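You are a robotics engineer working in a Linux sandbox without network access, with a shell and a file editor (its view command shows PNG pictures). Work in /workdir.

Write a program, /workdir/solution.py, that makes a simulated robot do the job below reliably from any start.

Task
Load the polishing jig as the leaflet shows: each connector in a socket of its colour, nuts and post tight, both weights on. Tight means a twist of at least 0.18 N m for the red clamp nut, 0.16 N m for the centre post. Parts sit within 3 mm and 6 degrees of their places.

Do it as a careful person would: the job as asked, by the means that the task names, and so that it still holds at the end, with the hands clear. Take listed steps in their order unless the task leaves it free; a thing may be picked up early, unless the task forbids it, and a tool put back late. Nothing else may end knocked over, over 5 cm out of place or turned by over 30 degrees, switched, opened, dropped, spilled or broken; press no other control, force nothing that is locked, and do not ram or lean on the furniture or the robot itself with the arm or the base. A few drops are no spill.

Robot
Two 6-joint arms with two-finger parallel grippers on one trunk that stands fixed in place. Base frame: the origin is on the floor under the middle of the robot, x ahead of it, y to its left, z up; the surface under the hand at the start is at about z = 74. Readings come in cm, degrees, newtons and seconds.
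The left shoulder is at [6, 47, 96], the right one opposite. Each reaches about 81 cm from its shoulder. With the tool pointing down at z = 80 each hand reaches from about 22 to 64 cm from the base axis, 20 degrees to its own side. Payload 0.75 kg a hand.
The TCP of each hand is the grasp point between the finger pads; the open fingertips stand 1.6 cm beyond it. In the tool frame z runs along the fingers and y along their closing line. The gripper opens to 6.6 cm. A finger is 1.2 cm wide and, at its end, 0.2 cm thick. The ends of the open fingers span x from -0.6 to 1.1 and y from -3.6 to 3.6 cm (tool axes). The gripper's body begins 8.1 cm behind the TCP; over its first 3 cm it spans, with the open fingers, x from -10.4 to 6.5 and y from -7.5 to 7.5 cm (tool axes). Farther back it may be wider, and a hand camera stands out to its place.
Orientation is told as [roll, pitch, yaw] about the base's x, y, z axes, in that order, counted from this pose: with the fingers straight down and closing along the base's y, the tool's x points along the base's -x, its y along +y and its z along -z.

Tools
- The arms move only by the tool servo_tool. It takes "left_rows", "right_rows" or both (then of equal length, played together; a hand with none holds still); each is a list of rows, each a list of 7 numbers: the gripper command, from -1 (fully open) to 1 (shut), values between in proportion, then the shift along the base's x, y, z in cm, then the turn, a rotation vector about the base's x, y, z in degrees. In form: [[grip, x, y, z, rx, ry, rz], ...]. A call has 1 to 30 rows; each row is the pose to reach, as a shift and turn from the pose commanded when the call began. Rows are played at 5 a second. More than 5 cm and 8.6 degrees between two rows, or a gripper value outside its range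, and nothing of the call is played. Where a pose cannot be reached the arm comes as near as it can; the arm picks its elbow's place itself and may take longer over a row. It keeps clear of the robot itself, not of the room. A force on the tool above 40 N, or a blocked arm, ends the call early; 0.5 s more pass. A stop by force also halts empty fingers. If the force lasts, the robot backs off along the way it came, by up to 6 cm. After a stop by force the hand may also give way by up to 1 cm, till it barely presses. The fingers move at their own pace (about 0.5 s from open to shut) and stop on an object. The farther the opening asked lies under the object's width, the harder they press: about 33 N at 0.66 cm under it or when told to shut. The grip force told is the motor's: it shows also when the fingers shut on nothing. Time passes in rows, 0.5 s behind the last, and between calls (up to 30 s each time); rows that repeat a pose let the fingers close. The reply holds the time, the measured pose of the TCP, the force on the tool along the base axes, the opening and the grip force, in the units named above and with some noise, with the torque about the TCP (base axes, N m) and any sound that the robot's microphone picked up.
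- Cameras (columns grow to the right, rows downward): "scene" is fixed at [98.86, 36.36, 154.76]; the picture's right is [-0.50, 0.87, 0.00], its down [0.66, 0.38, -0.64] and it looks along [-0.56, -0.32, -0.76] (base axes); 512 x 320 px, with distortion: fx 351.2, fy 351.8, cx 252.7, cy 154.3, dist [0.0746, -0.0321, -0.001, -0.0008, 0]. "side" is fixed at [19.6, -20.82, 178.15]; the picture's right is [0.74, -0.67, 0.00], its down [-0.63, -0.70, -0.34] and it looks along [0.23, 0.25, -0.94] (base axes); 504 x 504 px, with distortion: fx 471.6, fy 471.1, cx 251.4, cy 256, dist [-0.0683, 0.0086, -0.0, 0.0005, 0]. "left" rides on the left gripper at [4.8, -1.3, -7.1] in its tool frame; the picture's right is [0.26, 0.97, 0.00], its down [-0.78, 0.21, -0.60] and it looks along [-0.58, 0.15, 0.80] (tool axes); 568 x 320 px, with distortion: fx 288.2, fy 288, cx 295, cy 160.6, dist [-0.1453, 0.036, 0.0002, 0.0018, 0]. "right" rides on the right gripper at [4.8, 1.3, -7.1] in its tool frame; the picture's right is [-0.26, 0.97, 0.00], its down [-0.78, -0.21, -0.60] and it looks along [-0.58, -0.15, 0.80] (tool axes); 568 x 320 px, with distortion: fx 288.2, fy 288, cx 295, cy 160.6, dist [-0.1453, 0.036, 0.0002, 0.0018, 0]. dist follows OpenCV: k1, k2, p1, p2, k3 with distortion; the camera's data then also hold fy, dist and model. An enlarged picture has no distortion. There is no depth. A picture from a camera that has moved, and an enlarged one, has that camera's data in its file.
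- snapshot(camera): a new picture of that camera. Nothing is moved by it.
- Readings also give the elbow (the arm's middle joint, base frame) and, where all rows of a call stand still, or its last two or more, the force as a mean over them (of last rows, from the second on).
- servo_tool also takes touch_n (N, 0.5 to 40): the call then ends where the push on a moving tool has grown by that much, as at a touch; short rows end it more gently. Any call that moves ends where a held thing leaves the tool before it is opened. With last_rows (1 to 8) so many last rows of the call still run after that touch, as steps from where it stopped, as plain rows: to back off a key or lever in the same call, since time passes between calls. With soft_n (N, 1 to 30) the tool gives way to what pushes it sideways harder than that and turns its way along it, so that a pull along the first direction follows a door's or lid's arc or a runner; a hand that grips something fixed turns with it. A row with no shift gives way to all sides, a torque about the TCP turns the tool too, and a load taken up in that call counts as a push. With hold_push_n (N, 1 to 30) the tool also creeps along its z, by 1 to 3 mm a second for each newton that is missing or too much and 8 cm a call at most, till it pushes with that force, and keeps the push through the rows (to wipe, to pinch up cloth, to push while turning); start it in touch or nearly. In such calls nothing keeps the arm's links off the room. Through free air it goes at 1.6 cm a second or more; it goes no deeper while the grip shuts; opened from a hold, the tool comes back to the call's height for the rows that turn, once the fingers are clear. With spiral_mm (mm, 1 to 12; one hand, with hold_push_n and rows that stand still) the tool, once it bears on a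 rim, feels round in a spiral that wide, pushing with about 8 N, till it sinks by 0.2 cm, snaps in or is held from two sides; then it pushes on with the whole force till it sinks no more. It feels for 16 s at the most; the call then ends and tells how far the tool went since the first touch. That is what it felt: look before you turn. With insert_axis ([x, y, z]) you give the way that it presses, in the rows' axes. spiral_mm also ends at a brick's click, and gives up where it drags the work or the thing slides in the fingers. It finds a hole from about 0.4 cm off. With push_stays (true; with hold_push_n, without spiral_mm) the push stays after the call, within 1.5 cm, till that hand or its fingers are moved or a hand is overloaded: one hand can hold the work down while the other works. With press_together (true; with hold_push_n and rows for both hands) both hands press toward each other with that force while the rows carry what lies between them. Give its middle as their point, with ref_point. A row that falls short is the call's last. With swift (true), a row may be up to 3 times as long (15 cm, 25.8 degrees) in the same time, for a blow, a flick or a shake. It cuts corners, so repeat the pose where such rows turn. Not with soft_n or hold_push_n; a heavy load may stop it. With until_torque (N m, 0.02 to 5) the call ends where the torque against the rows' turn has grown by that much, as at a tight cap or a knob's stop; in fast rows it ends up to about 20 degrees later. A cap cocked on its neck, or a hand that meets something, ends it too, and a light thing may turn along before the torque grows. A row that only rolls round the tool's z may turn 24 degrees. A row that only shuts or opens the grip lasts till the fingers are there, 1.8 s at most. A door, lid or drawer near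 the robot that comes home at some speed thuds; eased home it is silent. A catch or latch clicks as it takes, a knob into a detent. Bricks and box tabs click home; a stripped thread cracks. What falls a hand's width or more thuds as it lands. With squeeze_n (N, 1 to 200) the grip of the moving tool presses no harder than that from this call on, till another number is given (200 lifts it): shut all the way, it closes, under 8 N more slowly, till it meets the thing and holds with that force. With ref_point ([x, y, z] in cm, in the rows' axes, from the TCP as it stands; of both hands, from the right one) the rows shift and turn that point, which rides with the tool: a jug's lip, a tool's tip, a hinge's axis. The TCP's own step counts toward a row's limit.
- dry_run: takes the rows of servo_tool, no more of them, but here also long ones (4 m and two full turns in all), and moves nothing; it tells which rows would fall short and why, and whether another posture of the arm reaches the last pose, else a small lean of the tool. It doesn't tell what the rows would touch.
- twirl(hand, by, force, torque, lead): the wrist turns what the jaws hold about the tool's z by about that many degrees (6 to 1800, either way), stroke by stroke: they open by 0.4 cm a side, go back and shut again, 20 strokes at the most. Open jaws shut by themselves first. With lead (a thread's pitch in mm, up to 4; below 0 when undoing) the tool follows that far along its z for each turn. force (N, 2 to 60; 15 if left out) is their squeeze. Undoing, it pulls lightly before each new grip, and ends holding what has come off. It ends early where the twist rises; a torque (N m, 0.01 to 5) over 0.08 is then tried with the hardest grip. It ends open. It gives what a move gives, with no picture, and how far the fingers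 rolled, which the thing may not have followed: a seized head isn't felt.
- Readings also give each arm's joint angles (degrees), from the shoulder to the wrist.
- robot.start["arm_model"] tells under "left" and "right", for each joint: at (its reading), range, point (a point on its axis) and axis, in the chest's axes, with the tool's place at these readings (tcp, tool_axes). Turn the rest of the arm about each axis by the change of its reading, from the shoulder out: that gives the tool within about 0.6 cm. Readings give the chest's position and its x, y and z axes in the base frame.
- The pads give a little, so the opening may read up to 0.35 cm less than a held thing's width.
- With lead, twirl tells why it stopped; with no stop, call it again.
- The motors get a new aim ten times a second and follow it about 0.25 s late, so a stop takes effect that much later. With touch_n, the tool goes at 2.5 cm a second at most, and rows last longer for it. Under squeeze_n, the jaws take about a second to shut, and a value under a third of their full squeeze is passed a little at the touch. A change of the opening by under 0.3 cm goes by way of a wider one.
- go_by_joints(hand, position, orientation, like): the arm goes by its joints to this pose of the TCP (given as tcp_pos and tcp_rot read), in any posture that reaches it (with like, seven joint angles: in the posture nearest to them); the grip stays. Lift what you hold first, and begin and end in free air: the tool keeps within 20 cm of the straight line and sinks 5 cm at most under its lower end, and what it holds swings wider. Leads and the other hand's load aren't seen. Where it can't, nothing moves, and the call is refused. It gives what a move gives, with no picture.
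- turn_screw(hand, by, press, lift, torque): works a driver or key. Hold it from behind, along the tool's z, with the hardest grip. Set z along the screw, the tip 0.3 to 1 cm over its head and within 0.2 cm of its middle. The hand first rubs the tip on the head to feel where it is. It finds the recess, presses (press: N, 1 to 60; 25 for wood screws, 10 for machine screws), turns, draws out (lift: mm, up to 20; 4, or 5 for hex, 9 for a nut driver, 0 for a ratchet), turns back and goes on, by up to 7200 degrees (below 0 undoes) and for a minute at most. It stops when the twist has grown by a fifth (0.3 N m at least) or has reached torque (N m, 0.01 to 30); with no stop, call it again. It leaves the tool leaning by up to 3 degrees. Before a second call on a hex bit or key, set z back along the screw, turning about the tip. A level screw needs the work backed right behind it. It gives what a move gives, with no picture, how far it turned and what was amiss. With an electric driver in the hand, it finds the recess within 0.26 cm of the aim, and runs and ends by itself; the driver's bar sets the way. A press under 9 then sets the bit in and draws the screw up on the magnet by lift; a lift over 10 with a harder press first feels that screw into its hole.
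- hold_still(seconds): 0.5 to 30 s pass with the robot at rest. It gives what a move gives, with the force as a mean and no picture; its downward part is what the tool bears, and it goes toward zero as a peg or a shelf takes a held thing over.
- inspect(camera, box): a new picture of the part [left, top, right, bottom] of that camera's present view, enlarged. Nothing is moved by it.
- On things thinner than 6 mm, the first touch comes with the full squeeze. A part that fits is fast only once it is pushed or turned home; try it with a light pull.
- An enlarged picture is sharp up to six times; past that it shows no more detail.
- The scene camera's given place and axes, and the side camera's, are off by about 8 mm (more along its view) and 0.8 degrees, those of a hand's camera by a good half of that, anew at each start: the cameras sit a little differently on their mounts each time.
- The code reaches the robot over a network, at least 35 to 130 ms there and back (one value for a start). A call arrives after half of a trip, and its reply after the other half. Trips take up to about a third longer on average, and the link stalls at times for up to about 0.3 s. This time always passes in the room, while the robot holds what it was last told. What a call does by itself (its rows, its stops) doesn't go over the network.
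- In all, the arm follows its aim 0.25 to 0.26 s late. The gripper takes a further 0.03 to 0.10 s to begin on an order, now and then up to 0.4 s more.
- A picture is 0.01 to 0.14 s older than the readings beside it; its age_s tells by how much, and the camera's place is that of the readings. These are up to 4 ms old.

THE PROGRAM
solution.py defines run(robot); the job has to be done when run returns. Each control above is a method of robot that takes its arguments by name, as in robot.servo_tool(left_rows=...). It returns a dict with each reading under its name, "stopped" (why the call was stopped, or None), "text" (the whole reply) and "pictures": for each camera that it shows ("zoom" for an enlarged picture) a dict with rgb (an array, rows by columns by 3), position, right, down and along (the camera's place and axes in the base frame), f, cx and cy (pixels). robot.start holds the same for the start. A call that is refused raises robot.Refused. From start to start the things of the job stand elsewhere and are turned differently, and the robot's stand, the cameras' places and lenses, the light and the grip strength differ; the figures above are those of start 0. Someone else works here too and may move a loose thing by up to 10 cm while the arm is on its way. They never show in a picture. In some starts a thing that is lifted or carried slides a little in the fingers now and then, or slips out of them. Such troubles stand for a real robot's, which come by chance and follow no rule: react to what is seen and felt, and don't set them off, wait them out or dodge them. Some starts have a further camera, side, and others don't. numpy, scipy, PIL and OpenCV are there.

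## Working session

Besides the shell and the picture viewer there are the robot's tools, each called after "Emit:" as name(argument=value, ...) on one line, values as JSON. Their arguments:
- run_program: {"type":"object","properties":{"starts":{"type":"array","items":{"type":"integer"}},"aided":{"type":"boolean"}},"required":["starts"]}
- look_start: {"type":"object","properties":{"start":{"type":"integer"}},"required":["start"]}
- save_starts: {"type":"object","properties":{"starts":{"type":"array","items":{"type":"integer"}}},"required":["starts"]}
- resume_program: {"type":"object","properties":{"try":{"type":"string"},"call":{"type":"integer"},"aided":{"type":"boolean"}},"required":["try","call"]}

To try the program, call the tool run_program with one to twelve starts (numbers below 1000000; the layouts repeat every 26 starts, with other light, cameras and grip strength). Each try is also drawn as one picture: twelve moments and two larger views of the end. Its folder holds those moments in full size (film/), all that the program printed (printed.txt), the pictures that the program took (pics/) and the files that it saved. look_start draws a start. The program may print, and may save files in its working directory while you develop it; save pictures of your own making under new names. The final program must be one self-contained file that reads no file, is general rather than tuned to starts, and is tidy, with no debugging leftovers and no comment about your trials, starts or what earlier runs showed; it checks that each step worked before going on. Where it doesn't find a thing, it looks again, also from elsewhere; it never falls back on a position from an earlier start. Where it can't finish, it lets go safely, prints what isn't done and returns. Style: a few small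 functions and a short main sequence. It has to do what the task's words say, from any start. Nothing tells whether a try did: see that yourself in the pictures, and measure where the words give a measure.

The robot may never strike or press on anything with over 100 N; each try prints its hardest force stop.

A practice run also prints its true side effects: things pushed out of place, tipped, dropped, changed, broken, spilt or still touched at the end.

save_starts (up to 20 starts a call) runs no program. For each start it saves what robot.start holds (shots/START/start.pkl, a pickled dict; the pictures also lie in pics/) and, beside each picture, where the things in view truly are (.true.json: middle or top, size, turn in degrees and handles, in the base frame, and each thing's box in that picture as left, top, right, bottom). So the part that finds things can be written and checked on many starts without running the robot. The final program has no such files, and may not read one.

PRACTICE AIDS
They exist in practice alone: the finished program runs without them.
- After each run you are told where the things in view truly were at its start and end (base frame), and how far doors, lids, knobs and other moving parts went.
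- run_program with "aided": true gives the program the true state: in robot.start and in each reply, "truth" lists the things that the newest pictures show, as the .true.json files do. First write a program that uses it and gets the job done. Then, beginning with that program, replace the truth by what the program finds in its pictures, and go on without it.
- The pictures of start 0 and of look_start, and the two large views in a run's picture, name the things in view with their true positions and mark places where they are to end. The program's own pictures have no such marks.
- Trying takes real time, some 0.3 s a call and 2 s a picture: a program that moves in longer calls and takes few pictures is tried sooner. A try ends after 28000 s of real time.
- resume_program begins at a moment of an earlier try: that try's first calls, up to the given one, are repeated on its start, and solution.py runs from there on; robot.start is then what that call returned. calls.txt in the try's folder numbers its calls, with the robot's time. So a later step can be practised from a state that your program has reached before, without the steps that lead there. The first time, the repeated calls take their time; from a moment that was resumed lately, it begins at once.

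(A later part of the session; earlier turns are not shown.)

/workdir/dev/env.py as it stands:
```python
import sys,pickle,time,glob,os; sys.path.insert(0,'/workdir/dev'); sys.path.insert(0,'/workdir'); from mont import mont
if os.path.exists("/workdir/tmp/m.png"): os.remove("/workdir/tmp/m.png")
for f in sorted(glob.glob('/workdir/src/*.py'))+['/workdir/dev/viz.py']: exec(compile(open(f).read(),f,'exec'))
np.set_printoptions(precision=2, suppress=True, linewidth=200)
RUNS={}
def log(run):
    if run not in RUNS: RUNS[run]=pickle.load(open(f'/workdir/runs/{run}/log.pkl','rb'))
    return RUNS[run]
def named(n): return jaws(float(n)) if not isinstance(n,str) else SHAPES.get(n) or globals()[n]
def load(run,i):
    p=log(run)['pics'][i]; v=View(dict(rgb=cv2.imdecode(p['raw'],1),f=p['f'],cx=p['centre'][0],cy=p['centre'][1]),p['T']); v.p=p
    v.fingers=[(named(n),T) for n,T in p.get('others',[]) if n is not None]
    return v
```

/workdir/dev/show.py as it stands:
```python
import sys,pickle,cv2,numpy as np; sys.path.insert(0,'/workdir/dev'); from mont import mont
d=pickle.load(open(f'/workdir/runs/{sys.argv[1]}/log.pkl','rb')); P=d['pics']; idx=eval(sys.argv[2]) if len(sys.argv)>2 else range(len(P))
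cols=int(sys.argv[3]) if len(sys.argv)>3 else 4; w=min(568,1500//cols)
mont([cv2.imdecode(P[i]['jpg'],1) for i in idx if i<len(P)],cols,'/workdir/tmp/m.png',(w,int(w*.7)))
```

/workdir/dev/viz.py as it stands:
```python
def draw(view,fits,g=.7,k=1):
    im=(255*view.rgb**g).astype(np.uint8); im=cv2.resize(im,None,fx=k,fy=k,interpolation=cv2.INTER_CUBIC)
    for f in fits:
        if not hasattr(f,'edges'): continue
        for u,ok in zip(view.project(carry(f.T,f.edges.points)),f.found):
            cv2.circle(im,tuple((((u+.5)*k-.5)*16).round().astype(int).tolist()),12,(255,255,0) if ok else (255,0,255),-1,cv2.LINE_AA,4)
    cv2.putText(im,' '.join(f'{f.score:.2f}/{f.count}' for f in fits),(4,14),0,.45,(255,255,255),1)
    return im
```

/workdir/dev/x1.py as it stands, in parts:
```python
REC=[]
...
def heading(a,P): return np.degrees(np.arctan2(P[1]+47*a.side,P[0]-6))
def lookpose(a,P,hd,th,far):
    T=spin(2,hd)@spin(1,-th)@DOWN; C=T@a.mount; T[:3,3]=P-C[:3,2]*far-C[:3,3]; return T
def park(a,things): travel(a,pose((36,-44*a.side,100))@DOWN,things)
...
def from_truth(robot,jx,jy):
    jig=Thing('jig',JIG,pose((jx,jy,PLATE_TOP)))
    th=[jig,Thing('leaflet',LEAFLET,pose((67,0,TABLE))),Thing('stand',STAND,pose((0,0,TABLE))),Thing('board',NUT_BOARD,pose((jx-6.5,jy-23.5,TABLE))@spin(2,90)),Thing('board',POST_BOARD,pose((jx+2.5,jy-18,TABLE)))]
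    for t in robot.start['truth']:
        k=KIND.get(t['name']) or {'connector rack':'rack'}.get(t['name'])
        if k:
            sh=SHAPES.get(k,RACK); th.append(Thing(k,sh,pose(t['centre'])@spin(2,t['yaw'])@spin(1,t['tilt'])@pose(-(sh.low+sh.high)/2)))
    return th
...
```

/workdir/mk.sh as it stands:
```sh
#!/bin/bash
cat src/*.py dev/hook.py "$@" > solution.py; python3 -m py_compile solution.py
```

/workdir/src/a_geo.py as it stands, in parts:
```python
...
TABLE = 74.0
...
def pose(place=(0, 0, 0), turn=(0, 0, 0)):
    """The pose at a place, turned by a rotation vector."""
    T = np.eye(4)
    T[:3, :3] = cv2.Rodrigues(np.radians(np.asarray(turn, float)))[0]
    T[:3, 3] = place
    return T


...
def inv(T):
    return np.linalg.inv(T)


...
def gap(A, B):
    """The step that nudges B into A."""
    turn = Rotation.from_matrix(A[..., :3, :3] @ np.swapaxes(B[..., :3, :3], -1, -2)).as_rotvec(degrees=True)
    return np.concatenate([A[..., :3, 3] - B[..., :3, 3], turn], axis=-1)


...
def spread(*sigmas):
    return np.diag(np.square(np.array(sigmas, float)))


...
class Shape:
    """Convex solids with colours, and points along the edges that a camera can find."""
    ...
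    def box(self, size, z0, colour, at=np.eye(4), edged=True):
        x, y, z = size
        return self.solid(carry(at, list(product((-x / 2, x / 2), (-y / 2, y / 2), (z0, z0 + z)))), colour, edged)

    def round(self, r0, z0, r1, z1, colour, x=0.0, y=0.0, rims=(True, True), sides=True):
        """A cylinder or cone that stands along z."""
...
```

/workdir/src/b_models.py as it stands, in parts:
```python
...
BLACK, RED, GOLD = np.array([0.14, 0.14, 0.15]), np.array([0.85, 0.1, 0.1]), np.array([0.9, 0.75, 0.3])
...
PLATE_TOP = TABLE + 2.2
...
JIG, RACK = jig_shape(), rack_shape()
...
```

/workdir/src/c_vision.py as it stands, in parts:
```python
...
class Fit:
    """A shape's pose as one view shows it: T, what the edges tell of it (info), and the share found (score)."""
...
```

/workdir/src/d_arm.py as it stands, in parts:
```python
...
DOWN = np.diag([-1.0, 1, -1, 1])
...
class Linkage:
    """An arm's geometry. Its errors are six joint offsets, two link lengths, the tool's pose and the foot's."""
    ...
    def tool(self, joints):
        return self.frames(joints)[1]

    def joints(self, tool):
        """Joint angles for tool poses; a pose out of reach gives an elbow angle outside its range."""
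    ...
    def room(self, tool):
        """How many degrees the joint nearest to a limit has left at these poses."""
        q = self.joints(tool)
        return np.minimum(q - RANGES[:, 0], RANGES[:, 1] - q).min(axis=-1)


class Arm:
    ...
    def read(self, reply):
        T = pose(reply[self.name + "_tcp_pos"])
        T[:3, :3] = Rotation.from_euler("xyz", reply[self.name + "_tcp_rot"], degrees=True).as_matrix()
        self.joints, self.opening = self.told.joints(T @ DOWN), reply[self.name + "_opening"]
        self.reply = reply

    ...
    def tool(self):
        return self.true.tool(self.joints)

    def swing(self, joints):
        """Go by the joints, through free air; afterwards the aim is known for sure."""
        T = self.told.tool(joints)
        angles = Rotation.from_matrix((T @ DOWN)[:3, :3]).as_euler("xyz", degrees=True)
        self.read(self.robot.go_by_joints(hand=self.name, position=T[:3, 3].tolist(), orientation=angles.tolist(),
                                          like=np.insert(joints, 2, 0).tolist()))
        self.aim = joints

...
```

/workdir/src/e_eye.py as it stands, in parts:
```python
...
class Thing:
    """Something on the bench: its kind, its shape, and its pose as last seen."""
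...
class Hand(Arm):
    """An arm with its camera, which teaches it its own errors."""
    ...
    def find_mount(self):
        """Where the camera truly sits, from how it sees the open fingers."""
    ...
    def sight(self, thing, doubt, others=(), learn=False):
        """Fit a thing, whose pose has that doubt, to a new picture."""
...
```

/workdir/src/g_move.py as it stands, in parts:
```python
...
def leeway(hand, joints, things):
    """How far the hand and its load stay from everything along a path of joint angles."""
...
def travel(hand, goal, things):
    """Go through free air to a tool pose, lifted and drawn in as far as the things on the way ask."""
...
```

```bash
cd /workdir && head -110 runs/017_start0/printed.txt; grep -c . runs/017_start0/calls.txt; python3 dev/show.py 017_start0 'range(18,48)' 6
```

```text
/workdir/runs/017_start0 True
mount True [ 5.02 -1.08 -7.19]
cal 0.93 [ 0.44 -1.01  0.75 -1.66 -2.74  0.41]
cal 0.95 [-0.05  0.09 -0.14  0.21 -0.04 -0.07]
cal 0.96 [ 0.03  0.   -0.03 -0.01  0.02  0.  ]
cal 0.95 [ 0.   -0.    0.01 -0.05  0.03 -0.01]
cal 0.94 [ 0.   -0.02  0.02 -0.   -0.    0.01]
cal 0.95 [-0.01 -0.01 -0.01  0.02  0.03 -0.  ]
cal 0.91 [-0.02 -0.02  0.02 -0.    0.01  0.01]
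cal 0.94 [ 0.    0.04  0.02  0.02 -0.04 -0.01]
mount True [ 5.03  1.34 -7.33]
cal 0.88 [ 0.48 -1.57 -0.85 -3.03  1.13 -1.15]
cal 0.90 [ 0.19 -0.19  0.21 -0.07 -0.82 -0.12]
cal 0.94 [-0.06 -0.09 -0.34 -0.33  0.15  0.07]
cal 0.92 [ 0.09  0.22 -0.07 -0.37  0.27  0.03]
cal 0.87 [-0.01  0.08  0.06  0.08 -0.03  0.01]
cal 0.94 [ 0.14  0.24  0.11 -0.12  0.03 -0.04]
cal 0.93 [-0.16 -0.07 -0.26 -0.12  0.    0.03]
cal 0.90 [-0.02  0.01 -0.12  0.06  0.03 -0.03]
CHECKPOINT cal 38
blue left 195 30 [54.8  0.1 76.2]
  see rack  0.96/386 [-0.04 -0.1   0.03 -0.18 -0.05  0.27]
  see blue  0.93/164 [-0.01  0.1   0.    0.46  0.21  0.17]
  see blue  0.95/177 [-0.01  0.05 -0.    0.23  0.11 -0.04]
  gripped 0.36 0.53 [-0.02  0.05  0.06  0.1   0.03 -0.  ] [-0.   -0.08  0.11 -0.32  0.53  0.66]
  held 0.95/166 [-0.03  0.01  0.05  0.85 -0.27  0.24] sd [0.01 0.01 0.02 0.27 0.12 0.34] op 0.36
  held 0.96/167 [ 0.03  0.01 -0.01  0.45 -0.53  0.  ] sd [0.01 0.01 0.01 0.23 0.11 0.3 ] op 0.36
    [ 0.12  0.02  1.05 -0.47 -0.26  0.18] [ 0.02 -1.44 -1.04  0.15  0.48 -0.13] [2.7, -3.0, -0.5]
    [ 0.07 -0.13  0.96  0.73 -1.16  0.7 ] [ 0.16 -1.65 -0.21 -0.29 -0.19  0.21] [4.2, -3.3, 0.8]
    [ 0.06 -0.15  0.91  0.73 -1.08  1.06] [-0.06 -1.61  0.37 -0.02 -0.39 -0.19] [5.8, -4.7, 0.7]
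    [ 0.05 -0.13  0.68  0.91 -1.47  0.62] [-0.06 -1.58  0.27  0.13 -0.38 -0.02] [-0.1, 0.3, 0.6]
    [ 0.04 -0.08  0.58  0.9  -1.39  0.87] [ 0.01 -1.52  0.1  -0.2  -0.34  0.36] [3.8, -4.2, -0.7]
    [ 0.04 -0.08  0.56  0.9  -1.39  0.87] [ 0.01 -1.6   0.45  0.01 -0.71  0.28] [3.9, -3.6, -0.1]
    [ 0.01 -0.07  0.03  0.63 -1.46  1.31] [-0.01 -1.52 -0.48 -0.11  0.36  0.1 ] [6.2, -5.5, 4.2]
    [ 0.04 -0.11  0.02  0.46 -1.6   1.47] [-0.01 -1.46  0.13 -0.05 -0.36 -0.31] [5.1, -4.0, 4.8]
    [ 0.07 -0.12  0.02  0.25 -2.08  1.14] [ 0.01 -1.2  -0.43 -0.25  0.18  0.29] [1.0, -1.5, 5.4]
    [ 0.07 -0.12  0.03  0.25 -2.08  1.14] [ 0.01 -1.57  0.46  0.01 -0.64  0.21] [0.3, 0.2, 2.4]
  see blue after 0.92/157 [ 0.01  0.08 -0.03 -0.91  1.69 -0.36]
  end [ 0.08 -0.04 -0.   -0.65 -0.38  0.79]
blue left 195 -25 [54.8  3.9 76.2]
  see rack  0.93/437 [ 0.03  0.08 -0.01  0.14 -0.05  0.04]
  see blue  0.72/94 [-0.07  0.22  0.22  0.98  0.36  0.06]
  see blue  0.83/96 [-0.03 -0.21 -0.2  -0.95  0.12 -0.1 ]
  gripped 0.36 0.53 [-0.   -0.01  0.04  0.    0.   -0.  ] [ 0.11  0.   -0.03  0.16 -0.21  0.09]
  held 1.00/32 [ 0.08  0.04  0.12 -0.33  0.55 -2.56] sd [0.13 0.01 0.03 0.14 1.61 0.5 ] op 0.36
  held 0.93/27 [ 0.08  0.02 -0.    0.24 -1.09  0.09] sd [0.13 0.   0.04 0.06 1.57 0.59] op 0.36
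    [-0.02 -0.01  1.08  0.08  0.07  0.16] [-0.19 -0.44 -0.9   0.19  0.03 -0.33] [-6.0, 4.8, 0.9]
    [ 0.04  0.04  0.77  0.02 -0.36  0.29] [-0.02 -1.44 -0.41  0.31  0.1  -0.31] [3.9, -3.6, 0.7]
    [ 0.02  0.07  0.37 -0.17 -0.5   0.15] [ 0.05 -1.66 -0.14  0.12 -0.17  0.06] [6.6, -5.5, 0.7]
    [ 0.03 -0.    0.26 -0.48 -0.59 -0.05] [ 0.06 -1.64  0.4   0.11 -0.82  0.11] [3.5, -1.5, 1.2]
    [ 0.03  0.    0.22 -0.54 -0.7   0.  ] [-0.   -1.47  0.21  0.32 -0.67  0.06] [0.6, 0.1, 1.7]
    [ 0.06  0.    0.14 -0.67 -0.65  0.06] [ 0.07 -1.68  0.89  0.3  -1.39 -0.22] [1.8, -0.1, 2.7]
    [ 0.13 -0.09  0.15 -1.04 -0.85  0.01] [ 0.05 -1.56  0.7   0.16 -0.95 -0.05] [2.8, -1.3, 6.6]
  see blue after 0.91/45 [-0.02  0.05 -0.09  0.82 -0.89  1.08]
  end [ 0.12 -0.03  0.06 -0.21 -1.75  1.08]
beige left 165 15 [50.75  6.24 76.2 ]
  see rack  0.93/514 [ 0.04 -0.1   0.03 -0.18  0.18  0.26]
  see beige  0.78/199 [ 0.02  0.08 -0.01  0.48 -0.07  1.31]
  see beige  0.77/207 [-0.04  0.   -0.02  0.17  0.14 -0.35]
  gripped 0.36 0.53 [-0.02 -0.05  0.02 -0.09  0.02  0.1 ] [ 0.05 -0.03 -0.14 -0.03 -0.04  0.03]
  held 0.84/164 [ 0.05  0.11  0.06 -0.06  0.69 -1.56] sd [0.   0.02 0.03 0.21 0.08 0.34] op 0.36
  held 0.88/172 [-0.06 -0.02  0.09  0.29 -1.39  1.14] sd [0.02 0.01 0.03 0.11 0.22 0.27] op 0.36
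    [-0.07  0.02  1.31  0.31  0.17  0.23] [-0.03 -1.53 -1.04  0.07  0.71 -0.43] [5.6, -5.1, 0.1]
    [-0.04 -0.    1.09  0.23  0.06  0.16] [ 0.   -1.67  0.24 -0.19 -0.65  0.15] [-1.2, 1.6, -0.2]
    [ 0.   -0.07  1.1   0.05  0.01  0.11] [ 0.03 -1.58  0.53 -0.32 -0.89  0.3 ] [-0.3, 0.8, 1.1]
    [ 0.05 -0.08  1.08 -0.08 -0.24 -0.04] [-0.01 -1.36  0.3  -0.15 -0.69  0.29] [2.1, -3.6, 7.4]
    [-0.01  0.01  0.49 -0.25 -0.31  0.04] [ 0.04 -1.51 -0.22 -0.19 -0.14  0.07] [-0.1, -0.2, 0.0]
    [-0.   -0.    0.15 -0.33 -0.43 -0.38] [ 0.01 -1.65 -0.06 -0.12 -0.21  0.22] [2.1, -3.2, 2.2]
    [ 0.06 -0.05  0.14 -0.44 -0.69 -0.33] [-0.02 -1.53  0.33 -0.02 -0.65  0.3 ] [2.4, -3.6, 7.5]
    [ 0.08 -0.07  0.12 -0.69 -0.87 -0.4 ] [ 0.03 -1.29  0.13 -0.14 -0.51  0.4 ] [1.2, -2.2, 8.2]
    [ 0.08 -0.06  0.13 -0.66 -0.97 -0.4 ] [-0.02 -1.54  0.64 -0.03 -1.    0.35] [2.0, -2.6, 8.7]
  see beige after 0.90/184 [-0.05  0.08 -0.07  0.91  0.7  -0.13]
  end [ 0.04  0.01  0.07  0.25 -0.26 -0.53]
beige left 150 -10 [47.45  4.34 76.2 ]
  see rack  0.97/288 [ 0.05 -0.    0.04  0.22 -0.34  0.32]
  see beige  0.90/67 [ 0.02 -0.18  0.24 -2.22  0.23 -0.17]
  see beige  0.74/164 [-0.07 -0.19  0.04 -0.9   0.12  0.09]
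  gripped 0.39 0.53 [-0.05 -0.05 -0.05 -0.27  0.15  0.  ] [ 0.    0.03 -0.12  0.17 -0.09 -0.04]
  held 0.89/115 [ 0.22  0.4  -0.17  3.78 -2.06 -0.81] sd [0.01 0.01 0.03 0.09 0.06 0.49] op 0.39
  held 0.88/113 [-0.02 -0.01 -0.09  0.01 -0.15  2.62] sd [0.01 0.   0.03 0.07 0.09 0.42] op 0.39
    [ 0.09 -0.01  1.45  0.29  0.31  0.19] [ 0.12 -1.81 -0.28 -0.01  0.25 -0.08] [-2.2, 2.8, -0.2]
    [-0.   -0.17  1.48  0.01  0.4  -0.2 ] [-0.05 -1.55  0.35 -0.05 -0.62  0.15] [1.0, -1.5, 1.0]
    [ 0.08 -0.28  1.34 -0.28  0.09 -0.27] [-0.02 -1.68  0.53 -0.38 -0.42  0.51] [2.9, -4.3, 0.1]
    [ 0.09 -0.28  1.32 -0.28 -0.01 -0.27] [-0.02 -1.63  0.36 -0.34 -0.24  0.48] [2.4, -3.8, 0.3]
    [ 0.11 -0.27  1.27 -0.38 -0.01 -0.29] [ 0.06 -1.63  0.63 -0.52 -0.56  0.68] [3.1, -3.7, 0.9]
    [ 0.14 -0.27  1.18 -0.38 -0.11 -0.29] [-0.01 -1.74  1.04 -0.33 -1.    0.55] [3.6, -5.9, 6.0]
    [ 0.15 -0.26  1.19 -0.37 -0.21 -0.28] [-0.01 -1.59  0.29 -0.2   0.13  0.45] [2.4, -4.3, 2.5]
    [ 0.15 -0.26  1.18 -0.37 -0.21 -0.28] [ 0.01 -1.67  0.76 -0.31 -0.69  0.54] [4.5, -4.7, 3.9]
    [ 0.15 -0.27  1.18 -0.47 -0.21 -0.31] [ 0.03 -1.6   0.95 -0.41 -0.97  0.65] [3.7, -4.6, 4.8]
  see beige after 0.65/93 [0.   0.12 0.86 0.04 0.66 0.17]
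  end [ 0.15 -0.15  2.03 -0.44  0.44 -0.13]
teal left 180 20 [47.45 -0.34 76.2 ]
  see rack  0.95/296 [ 0.05 -0.16 -0.02 -0.34  0.3  -0.47]
  see teal  0.85/204 [ 0.01  0.04 -0.01  0.62  0.11 -0.74]
  see teal  0.85/200 [-0.02  0.03  0.02  0.31 -0.06  0.02]
  gripped 0.39 0.53 [0.03 0.01 0.07 0.1  0.1  0.03] [-0.04 -0.01  0.12  0.29  0.16  0.16]
  held 0.89/167 [ 0.03  0.11  0.01 -0.34 -1.58  0.45] sd [0.   0.02 0.03 0.26 0.07 0.3 ] op 0.39
  held 0.92/168 [-0.    0.02 -0.   -0.08 -0.72 -0.55] sd [0.01 0.01 0.02 0.1  0.23 0.26] op 0.39
    [ 0.04 -0.    1.36 -0.06  0.21  0.1 ] [ 0.03 -1.57 -0.72  0.18  0.05 -0.35] [-0.1, 0.9, 0.6]
    [ 0.06 -0.12  1.1  -0.34 -0.   -0.13] [-0.02 -1.78  0.18  0.03 -0.19 -0.21] [3.0, -3.9, 0.5]
    [ 0.1  -0.17  1.1  -0.39 -0.09 -0.24] [ 0.01 -1.71  0.55 -0.24 -0.6   0.4 ] [2.0, -3.5, 0.0]
    [ 0.11 -0.19  1.1  -0.52 -0.13 -0.27] [ 0.03 -1.6   0.62 -0.33 -0.71  0.48] [0.7, -2.6, 0.6]
    [ 0.13 -0.21  1.03 -0.57 -0.22 -0.27] [-0.01 -1.71  1.01 -0.24 -1.1   0.41] [2.8, -3.9, 2.0]
  see teal after 0.66/208 [-0.3   0.19 -0.63 -0.97 -0.73  5.23]
  end [-0.17 -0.02  0.4  -1.52 -0.97  4.96]
teal left 180 -25 [50.75 -2.24 76.2 ]
  see rack  0.94/505 [ 0.02  0.12 -0.05  0.46 -0.17 -0.12]
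  see teal  0.62/134 [ 0.15  0.12  0.21  1.64 -1.81  1.28]
  see teal  0.84/82 [-0.   -0.18  0.12 -1.74  0.08 -1.45]
  gripped 0.39 0.53 [ 0.02  0.    0.   -0.   -0.   -0.1 ] [ 0.02  0.04 -0.08  0.51  0.62 -0.44]
239
```

View /workdir/tmp/m.png

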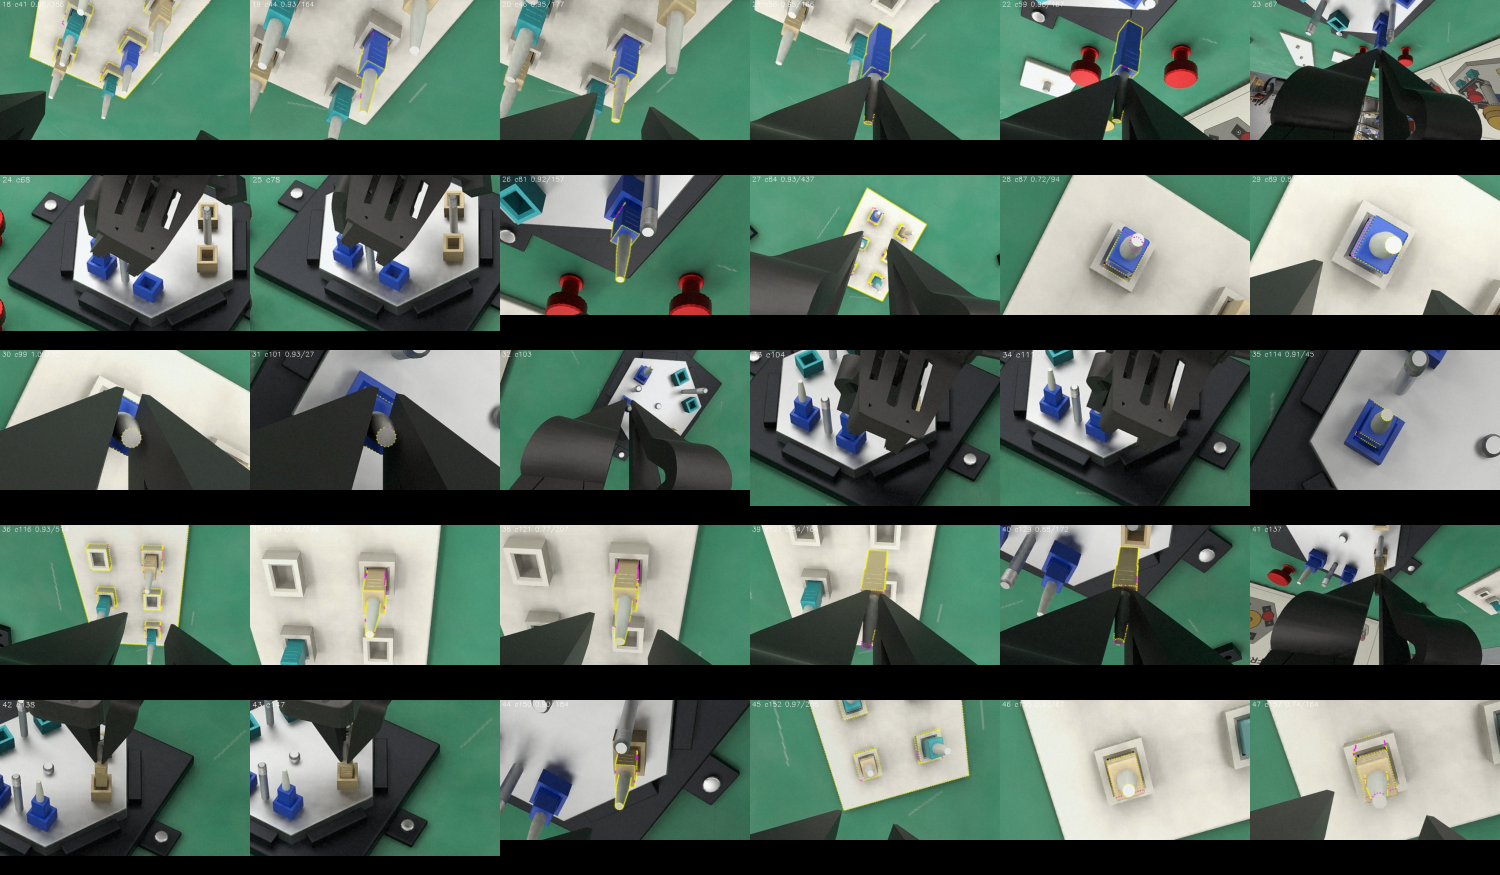

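```bash
cd /workdir && cat > tmp/b.py <<'EOF'
exec(open('/workdir/dev/env.py').read())
run='017_start0'; D=log(run); S=pickle.load(open(f'runs/{run}/state_cal.pkl','rb'))
J=pose((51,2,PLATE_TOP))
for hi,name in enumerate(('left','right')):
    side=2*hi-1; told=Linkage(side); mount=S['hands'][hi]['mount']; looks=[]
    for i in range(1+9*hi,9+9*hi):
        p=D['pics'][i]; v=load(run,i)
        rep=[l for l in D['log'][:p['log']] if name+'_tcp_pos' in l['o']][-1]['o']
        T=pose(rep[name+'_tcp_pos']); T[:3,:3]=Rotation.from_euler('xyz',rep[name+'_tcp_rot'],degrees=True).as_matrix(); q=told.joints(T@DOWN)
        f=Fit(v,JIG,p['fit'],spread(1,1,1,3,3,3),v.fingers,reaches=(5,3,2,2))
        looks.append((q,inv(mount)if 0 else mount@inv(v.T)@f.T,f.doubt)); print(i,f'{f.score:.2f}',gap(f.T,p['fit']),np.sqrt(f.doubt.diagonal()),q.round(0))
    Q,rel,cov=map(np.array,zip(*looks)); W=inv(cov+spread(.015,.015,.015,.04,.04,.04))
    e=np.zeros(20); res=lambda e: gap(Linkage(side,e).tool(Q)@rel,J)
    for it in range(4):
        r=res(e); H=np.stack([(res(e+d)-r)/.01 for d in .01*np.eye(20)],-1); P=np.diag(Linkage.SIGMAS**-2.)
        A=np.einsum('nik,nij,njl->kl',H,W,H)+P; e=e-np.linalg.solve(A,np.einsum('nik,nij,nj->k',H,W,r)+P@e)
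    print(res(e)); print('batch',e/Linkage.SIGMAS); print('ekf  ',S['hands'][hi]['errors']/Linkage.SIGMAS); print(res(S['hands'][hi]['errors']))
EOF
python3 tmp/b.py
```

```text
1 0.93 [ 0.   -0.   -0.   -0.02 -0.05  0.01] [0.02 0.01 0.02 0.17 0.16 0.1 ] [48. 44. 56. -0. 79.  3.]
2 0.95 [ 0. -0. -0. -0. -0.  0.] [0.01 0.01 0.01 0.07 0.07 0.05] [ 36.  34.  81.  13.  53. -56.]
3 0.96 [ 0.   -0.   -0.   -0.01  0.   -0.  ] [0.   0.01 0.01 0.08 0.07 0.05] [ 41.  44.  63.   6.  62. -41.]
4 0.94 [-0.    0.    0.   -0.01  0.01 -0.  ] [0.01 0.   0.01 0.09 0.09 0.06] [48. 42. 67. -2. 58. 34.]
5 0.94 [-0.  0.  0.  0.  0.  0.] [0.01 0.01 0.01 0.08 0.08 0.05] [ 48.  43.  66.  -1.  58. -26.]
6 0.95 [-0.   -0.    0.    0.01  0.02  0.  ] [0.01 0.   0.01 0.08 0.09 0.06] [53. 51. 51. -8. 68. 46.]
7 0.91 [-0.01 -0.    0.    0.    0.01  0.01] [0.01 0.   0.01 0.07 0.07 0.06] [ 60.  44.  63. -15.  62.  61.]
8 0.94 [-0.    0.    0.    0.01 -0.02  0.  ] [0.01 0.01 0.01 0.07 0.07 0.06] [49. 32. 88. -3. 37.  6.]
[[-0.03 -0.01  0.   -0.02 -0.05 -0.06]
 [ 0.02  0.   -0.02  0.02 -0.   -0.  ]
 [-0.   -0.01 -0.01 -0.03  0.03 -0.04]
 [ 0.01  0.01  0.01  0.02 -0.02 -0.04]
 [ 0.   -0.01 -0.02 -0.01  0.03  0.02]
 [-0.02 -0.01  0.01 -0.02  0.05  0.01]
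 [ 0.02  0.01  0.02 -0.01  0.01  0.01]
 [-0.01  0.02  0.02  0.03 -0.03  0.06]]
batch [-0.31  0.21  0.11  0.67  1.28 -0.47 -0.25 -0.37  0.    0.13  0.07 -0.22  0.41  0.07  1.29  0.1  -0.32  0.19 -0.69  0.03]
ekf   [-0.29  0.22  0.11  0.63  1.23 -0.46 -0.45 -0.06 -0.55 -0.06 -0.04 -0.15  0.37  0.06  1.22  0.16  0.3   0.41 -0.42  0.03]
[[-0.02 -0.06  0.05  0.03 -0.03 -0.08]
 [-0.02 -0.02  0.02  0.11  0.05 -0.02]
 [-0.05 -0.04  0.04  0.04  0.08 -0.05]
 [ 0.03 -0.01  0.06  0.07 -0.   -0.06]
 [-0.04 -0.05  0.03  0.05  0.08 -0.01]
 [-0.   -0.03  0.07  0.03  0.07 -0.02]
 [ 0.03 -0.03  0.09  0.03  0.03 -0.04]
 [-0.03 -0.03  0.08  0.08  0.    0.02]]
10 0.88 [-0.   -0.    0.   -0.06  0.04 -0.01] [0.02 0.01 0.03 0.18 0.18 0.1 ] [49. 53. 40. -0. 87.  2.]
11 0.91 [ 0.    0.   -0.    0.04 -0.03 -0.  ] [0.02 0.   0.01 0.08 0.08 0.06] [ 59.  51.  49. -13.  73.  56.]
12 0.94 [ 0.   -0.   -0.   -0.18  0.1  -0.02] [0.01 0.   0.01 0.09 0.1  0.06] [53. 66. 22. -8. 87. 43.]
13 0.91 [ 0.    0.   -0.   -0.06  0.02 -0.02] [0.01 0.01 0.01 0.08 0.09 0.05] [ 48.  54.  47.  -1.  72. -29.]
14 0.88 [-0.    0.    0.    0.06 -0.01  0.01] [0.01 0.   0.01 0.1  0.1  0.06] [48. 54. 46. -2. 73. 32.]
15 0.94 [ 0.    0.01 -0.   -0.03 -0.01 -0.  ] [0.   0.01 0.01 0.09 0.08 0.05] [ 42.  61.  32.   6.  83. -40.]
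16 0.92 [ 0.    0.01 -0.01  0.    0.   -0.01] [0.   0.01 0.01 0.07 0.07 0.05] [ 37.  47.  58.  12.  70. -54.]
17 0.90 [ 0.01  0.01 -0.01  0.05 -0.    0.01] [0.01 0.01 0.01 0.07 0.08 0.06] [48. 41. 73. -1. 49.  1.]
[[-0.04 -0.03  0.12  0.04 -0.11 -0.11]
 [ 0.02  0.02  0.05  0.18 -0.02  0.08]
 [-0.04 -0.07 -0.18 -0.32  0.16  0.14]
 [-0.02 -0.03  0.    0.   -0.04 -0.01]
 [ 0.02  0.03  0.09  0.14 -0.09 -0.02]
 [ 0.05  0.07  0.11 -0.01 -0.03 -0.05]
 [-0.04 -0.04 -0.07 -0.08 -0.02 -0.09]
 [ 0.03  0.01 -0.06  0.13 -0.01  0.01]]
batch [-0.51 -0.12  0.39  0.87 -2.04 -0.86 -1.58  1.63  1.42  2.93 -0.47  1.49  0.64 -0.12 -1.67 -0.64  2.3  -0.47  0.07 -0.05]
ekf   [-0.48 -0.32  0.5   0.85 -1.93 -0.84 -1.42  0.89  1.15  2.42 -1.64  1.76  0.7  -0.11 -1.47 -0.4   0.81 -0.13 -0.04 -0.05]
[[ 0.02 -0.02  0.1   0.01 -0.13 -0.11]
 [ 0.03 -0.03  0.05  0.15 -0.01  0.01]
 [-0.02 -0.08 -0.21 -0.35  0.18  0.09]
 [ 0.02  0.03  0.01  0.   -0.1  -0.03]
 [ 0.03  0.02  0.07  0.11 -0.06 -0.03]
 [ 0.1   0.15  0.09  0.   -0.08 -0.04]
 [-0.02  0.04 -0.08 -0.04 -0.05 -0.07]
 [ 0.03 -0.   -0.06  0.11 -0.02 -0.01]]
```

```bash
cd /workdir && ls runs/017_start0/pics | head -8; cat runs/017_start0/pics/$(ls runs/017_start0/pics | grep json | sed -n 16p); sed -n 20,40p runs/017_start0/calls.txt | cut -c1-200; python3 - <<'EOF'
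import pickle
D=pickle.load(open('runs/017_start0/log.pkl','rb'))
for i,l in enumerate(D['log'][19:38]):
    o=l['o']
    print(i+19,l['call'],len(l['kw'].get('right_rows',[])),o.get('time_s'),o.get('right_joint angles'),o['text'][:150].replace('\n',' | ') if 'reach' in o['text'] or 'short' in o['text'] else '')
EOF
```

```text
000_left.json
000_left.png
000_right.json
000_right.png
000_scene.json
000_scene.png
000_side.json
000_side.png
{"position": [33.43, 2.39, 91.26], "right": [0.1426, 0.9892, 0.0337], "down": [0.6213, -0.1159, 0.775], "along": [0.7705, -0.0896, -0.6311], "f": 631.2, "cx": 295.9, "cy": 170.0, "age_s": 0.048}20 37.3 s servo_tool
21 37.4 s inspect
22 42.1 s servo_tool
23 42.2 s inspect
24 46.1 s servo_tool
25 46.2 s inspect
26 48.5 s servo_tool
27 48.6 s inspect
28 53.2 s servo_tool
29 53.3 s inspect
30 57.4 s servo_tool
31 57.5 s inspect
32 62.4 s servo_tool
33 62.5 s inspect
34 64.8 s servo_tool
35 64.9 s inspect
36 68.7 s servo_tool
37 68.8 s inspect
38 73.3 s servo_tool
39 80.6 s servo_tool
40 82.6 s servo_tool
19 servo_tool 0 37.3 [5.7, -8.6, 0.0, 112.7, 0.0, 77.2, 5.9] 
20 inspect 0 None None 
21 servo_tool 20 42.1 [49.2, 52.8, 0.0, 39.9, -0.1, 87.1, 1.6] 
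22 inspect 0 None None 
23 servo_tool 15 46.1 [59.2, 51.2, 0.0, 48.7, -12.9, 73.1, 55.8] 
24 inspect 0 None None 
25 servo_tool 8 48.5 [53.4, 66.3, 0.0, 21.3, -8.0, 86.8, 42.7] 
26 inspect 0 None None 
27 servo_tool 19 53.2 [47.8, 53.7, 0.0, 46.6, -0.7, 72.4, -28.8] 
28 inspect 0 None None 
29 servo_tool 17 57.4 [48.0, 53.8, 0.0, 45.8, -1.5, 72.8, 31.5] 
30 inspect 0 None None 
31 servo_tool 19 62.4 [42.3, 61.1, 0.0, 32.0, 5.6, 82.8, -40.1] 
32 inspect 0 None None 
33 servo_tool 8 64.8 [36.9, 47.1, 0.0, 58.0, 11.7, 69.7, -54.1] 
34 inspect 0 None None 
35 servo_tool 15 68.7 [48.1, 40.7, 0.0, 72.7, -1.1, 49.5, 1.4] 
36 inspect 0 None None 
37 servo_tool 19 73.3 [5.8, -7.7, 0.0, 110.5, -1.3, 79.8, 6.8] 
```

```bash
cd /workdir && cat > dev/e10.py <<'EOF'
def run1(robot):
    j=next((t for t in robot.start['truth'] if t['name']=='jig plate'),None); jx,jy=j['centre'][:2] if j else (51,2)
    hands=[Hand(robot,h) for h in ('left','right')]; things=from_truth(robot,jx,jy); jig=things[0]
    things.append(Thing('box',Shape(.5).box((50,90,12),0,BLACK),pose((50,-8,TABLE-8))))
    for a in hands: a.swing(a.told.joints(pose((36,-44*a.side,100))@DOWN))
    rng=np.random.default_rng(1)
    for a in hands:
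        a.find_mount(); P=jig.T[:3,3]; h0=heading(a,P); n=0
        while n<26:
            flip=n>3 and rng.random()<.4
            T=lookpose(a,P+np.r_[rng.normal(size=2)*1.5,0],h0+rng.uniform(-70,70)+180*flip,rng.uniform(-50,-15) if flip else rng.uniform(-5,35),rng.uniform(16,24))
            if a.true.room(T)<1 or leeway(a,a.true.joints(T[None]),things)<1.5: continue
            n+=1; travel(a,T,things); q0=a.joints; f=a.sight(jig,spread(.1,.1,.1,.2,.2,.2),things[:-1],learn=True)
            REC.append(dict(side=a.side,q=a.joints,q0=q0,aim=a.aim,heading=a.heading,mount=a.mount,pic=len(PICS)-1,J=jig.T))
        park(a,things)
EOF
./mk.sh dev/x1.py dev/e10.py
```

```text
(no output)
```

Emit:
run_program(starts=[0,10,20,25], aided=true)

```text
start 0: the program ran to its end; ended at 391 s after 138 calls; force stops 0; side effects: none; picture: runs/018_start0/film.png
truly, at the start (base frame, cm): blue stub connector middle [44.1, 27.7, 76.9], turned -92.0 degrees; blue stub connector middle [48.0, 24.0, 76.9], turned -92.0 degrees; clamp bar middle [26.8, 18.7, 74.4], turned -125.0 degrees; beige stub connector middle [44.0, 24.1, 76.9], turned -92.0 degrees; beige stub connector middle [48.2, 31.2, 76.9], turned -92.0 degrees; clamp bar middle [62.1, 34.4, 74.4], turned -115.0 degrees; teal stub connector middle [44.2, 31.3, 76.9], turned -92.0 degrees; teal stub connector middle [48.1, 27.6, 76.9], turned -92.0 degrees; clamp bar middle [59.2, 19.3, 74.4], turned 163.0 degrees; ring weight middle [61.5, -21.2, 74.7], turned -85.0 degrees; ring weight middle [53.3, -37.1, 74.7], turned 66.0 degrees; red clamp nut middle [61.9, -4.7, 75.4], turned 28.0 degrees; red clamp nut middle [43.1, -34.7, 75.4], turned -76.0 degrees; red clamp nut middle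 [55.7, -9.3, 75.4], turned -154.0 degrees; centre post middle [34.7, -21.3, 79.8], turned -75.0 degrees; connector rack middle [46.1, 27.7, 74.7], turned -92.0 degrees
truly, at the end (base frame, cm): blue stub connector middle [44.1, 27.7, 76.9], turned -92.0 degrees; blue stub connector middle [48.0, 24.0, 76.9], turned -92.0 degrees; clamp bar middle [26.8, 18.7, 74.4], turned -125.0 degrees; beige stub connector middle [44.0, 24.1, 76.9], turned -92.0 degrees; beige stub connector middle [48.2, 31.2, 76.9], turned -92.0 degrees; clamp bar middle [62.1, 34.4, 74.4], turned -115.0 degrees; teal stub connector middle [44.2, 31.3, 76.9], turned -92.0 degrees; teal stub connector middle [48.1, 27.6, 76.9], turned -92.0 degrees; clamp bar middle [59.2, 19.3, 74.4], turned 163.0 degrees; ring weight middle [61.5, -21.2, 74.7], turned -85.0 degrees; ring weight middle [53.3, -37.1, 74.7], turned 66.0 degrees; red clamp nut middle [61.9, -4.7, 75.4], turned 28.0 degrees; red clamp nut middle [43.1, -34.7, 75.4], turned -76.0 degrees; red clamp nut middle [55.7, -9.3, 75.4], turned -154.0 degrees; centre post middle [34.7, -21.3, 79.8], turned -75.0 degrees; connector rack middle [46.1, 27.7, 74.7], turned -92.0 degrees

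start 10: the program ran to its end; ended at 351 s after 134 calls; force stops 0; side effects: none; picture: runs/018_start10/film.png
truly, at the start (base frame, cm): blue stub connector middle [43.2, 28.4, 76.9], turned -113.0 degrees; blue stub connector middle [45.4, 23.5, 76.9], turned -113.0 degrees; clamp bar middle [56.8, 16.1, 74.4], turned 34.0 degrees; beige stub connector middle [41.8, 25.1, 76.9], turned -113.0 degrees; beige stub connector middle [48.2, 30.2, 76.9], turned -113.0 degrees; clamp bar middle [62.9, 23.4, 74.4], turned 131.0 degrees; teal stub connector middle [44.5, 31.7, 76.9], turned -113.0 degrees; teal stub connector middle [46.8, 26.8, 76.9], turned -113.0 degrees; clamp bar middle [60.7, -16.7, 74.4], turned 47.0 degrees; ring weight middle [61.8, -4.8, 74.7], turned 50.0 degrees; ring weight middle [56.2, -29.2, 74.7], turned -96.0 degrees; red clamp nut middle [29.4, -10.1, 75.4], turned -6.0 degrees; red clamp nut middle [43.1, -29.0, 76.0], turned 35.0 degrees; red clamp nut middle [50.0, -25.6, 75.4], turned 36.0 degrees; centre post middle [30.8, -27.8, 79.8], turned -110.0 degrees; jig plate middle [51.0, 2.0, 77.5], turned -90.0 degrees
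truly, at the end (base frame, cm): blue stub connector middle [43.2, 28.4, 76.9], turned -113.0 degrees; blue stub connector middle [45.4, 23.5, 76.9], turned -113.0 degrees; clamp bar middle [56.8, 16.1, 74.4], turned 34.0 degrees; beige stub connector middle [41.8, 25.1, 76.9], turned -113.0 degrees; beige stub connector middle [48.2, 30.2, 76.9], turned -113.0 degrees; clamp bar middle [62.9, 23.4, 74.4], turned 131.0 degrees; teal stub connector middle [44.5, 31.7, 76.9], turned -113.0 degrees; teal stub connector middle [46.8, 26.8, 76.9], turned -113.0 degrees; clamp bar middle [60.7, -16.7, 74.4], turned 47.0 degrees; ring weight middle [61.8, -4.8, 74.7], turned 50.0 degrees; ring weight middle [56.2, -29.2, 74.7], turned -96.0 degrees; red clamp nut middle [29.4, -10.1, 75.4], turned -6.0 degrees; red clamp nut middle [43.1, -29.0, 76.0], turned 35.0 degrees; red clamp nut middle [50.0, -25.6, 75.4], turned 36.0 degrees; centre post middle [30.8, -27.8, 79.8], turned -110.0 degrees; connector rack middle [45.0, 27.6, 74.7], turned -113.0 degrees

start 20: the program ran to its end; ended at 347 s after 131 calls; force stops 0; side effects: none; picture: runs/018_start20/film.png
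truly, at the start (base frame, cm): blue stub connector middle [56.5, 21.0, 76.9], turned -62.0 degrees; blue stub connector middle [61.8, 19.7, 76.9], turned -62.0 degrees; clamp bar middle [38.8, 14.8, 74.4], turned 54.0 degrees; beige stub connector middle [58.2, 17.9, 76.9], turned -62.0 degrees; beige stub connector middle [58.4, 26.1, 76.9], turned -62.0 degrees; clamp bar middle [53.4, 43.9, 74.4], turned -128.0 degrees; teal stub connector middle [54.8, 24.2, 76.9], turned -62.0 degrees; teal stub connector middle [60.1, 22.9, 76.9], turned -62.0 degrees; clamp bar middle [36.4, 4.8, 74.4], turned -122.0 degrees; ring weight middle [54.3, -40.2, 74.7], turned 107.0 degrees; ring weight middle [62.7, -19.9, 74.7], turned 4.0 degrees; red clamp nut middle [27.7, -25.4, 75.4], turned -117.0 degrees; red clamp nut middle [50.9, -31.2, 75.4], turned 163.0 degrees; red clamp nut middle [53.7, -23.9, 75.4], turned -130.0 degrees; centre post middle [60.5, -9.3, 79.8], turned -52.0 degrees; jig plate middle [51.0, 2.0, 77.5], turned -90.0 degrees
truly, at the end (base frame, cm): blue stub connector middle [56.5, 21.0, 76.9], turned -62.0 degrees; blue stub connector middle [61.8, 19.7, 76.9], turned -62.0 degrees; clamp bar middle [38.8, 14.8, 74.4], turned 54.0 degrees; beige stub connector middle [58.2, 17.9, 76.9], turned -62.0 degrees; beige stub connector middle [58.4, 26.1, 76.9], turned -62.0 degrees; clamp bar middle [53.4, 43.9, 74.4], turned -128.0 degrees; teal stub connector middle [54.8, 24.2, 76.9], turned -62.0 degrees; teal stub connector middle [60.1, 22.9, 76.9], turned -62.0 degrees; clamp bar middle [36.4, 4.8, 74.4], turned -122.0 degrees; ring weight middle [54.3, -40.2, 74.7], turned 107.0 degrees; ring weight middle [62.7, -19.9, 74.7], turned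 4.0 degrees; red clamp nut middle [27.7, -25.4, 75.4], turned -117.0 degrees; red clamp nut middle [50.9, -31.2, 75.4], turned 163.0 degrees; red clamp nut middle [53.7, -23.9, 75.4], turned -130.0 degrees; centre post middle [60.5, -9.3, 79.8], turned -52.0 degrees; nut board middle [44.5, -21.5, 74.6], turned -90.0 degrees

start 25: the program ran to its end; ended at 416 s after 140 calls; force stops 0; side effects: none; picture: runs/018_start25/film.png
truly, at the start (base frame, cm): blue stub connector middle [38.5, 21.6, 76.9], turned -89.0 degrees; blue stub connector middle [42.6, 18.1, 76.9], turned -89.0 degrees; clamp bar middle [62.5, 30.9, 74.4], turned 121.0 degrees; beige stub connector middle [38.6, 18.0, 76.9], turned -89.0 degrees; beige stub connector middle [42.4, 25.3, 76.9], turned -89.0 degrees; clamp bar middle [36.8, -1.1, 74.4], turned -61.0 degrees; teal stub connector middle [38.4, 25.2, 76.9], turned -89.0 degrees; teal stub connector middle [42.5, 21.7, 76.9], turned -89.0 degrees; clamp bar middle [31.1, 28.0, 74.4], turned 138.0 degrees; ring weight middle [62.4, -5.6, 74.7], turned 77.0 degrees; ring weight middle [69.3, -30.9, 74.7], turned 23.0 degrees; red clamp nut middle [62.9, 2.5, 75.4], turned 76.0 degrees; red clamp nut middle [41.2, -20.8, 76.0], turned 13.0 degrees; red clamp nut middle [59.9, -14.5, 75.4], turned 27.0 degrees; centre post middle [60.8, -24.9, 79.8], turned 60.0 degrees; jig plate middle [51.0, 2.0, 77.5], turned -90.0 degrees
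truly, at the end (base frame, cm): blue stub connector middle [38.5, 21.6, 76.9], turned -89.0 degrees; blue stub connector middle [42.6, 18.1, 76.9], turned -89.0 degrees; clamp bar middle [62.5, 30.9, 74.4], turned 121.0 degrees; beige stub connector middle [38.6, 18.0, 76.9], turned -89.0 degrees; beige stub connector middle [42.4, 25.3, 76.9], turned -89.0 degrees; clamp bar middle [36.8, -1.1, 74.4], turned -61.0 degrees; teal stub connector middle [38.4, 25.2, 76.9], turned -89.0 degrees; teal stub connector middle [42.5, 21.7, 76.9], turned -89.0 degrees; clamp bar middle [31.1, 28.0, 74.4], turned 138.0 degrees; ring weight middle [62.4, -5.6, 74.7], turned 77.0 degrees; ring weight middle [69.3, -30.9, 74.7], turned 23.0 degrees; red clamp nut middle [62.9, 2.5, 75.4], turned 76.0 degrees; red clamp nut middle [41.2, -20.8, 76.0], turned 13.0 degrees; red clamp nut middle [59.9, -14.5, 75.4], turned 27.0 degrees; centre post middle [60.8, -24.9, 79.8], turned 60.0 degrees; nut board middle [43.1, -26.4, 74.6], turned -94.0 degrees
```

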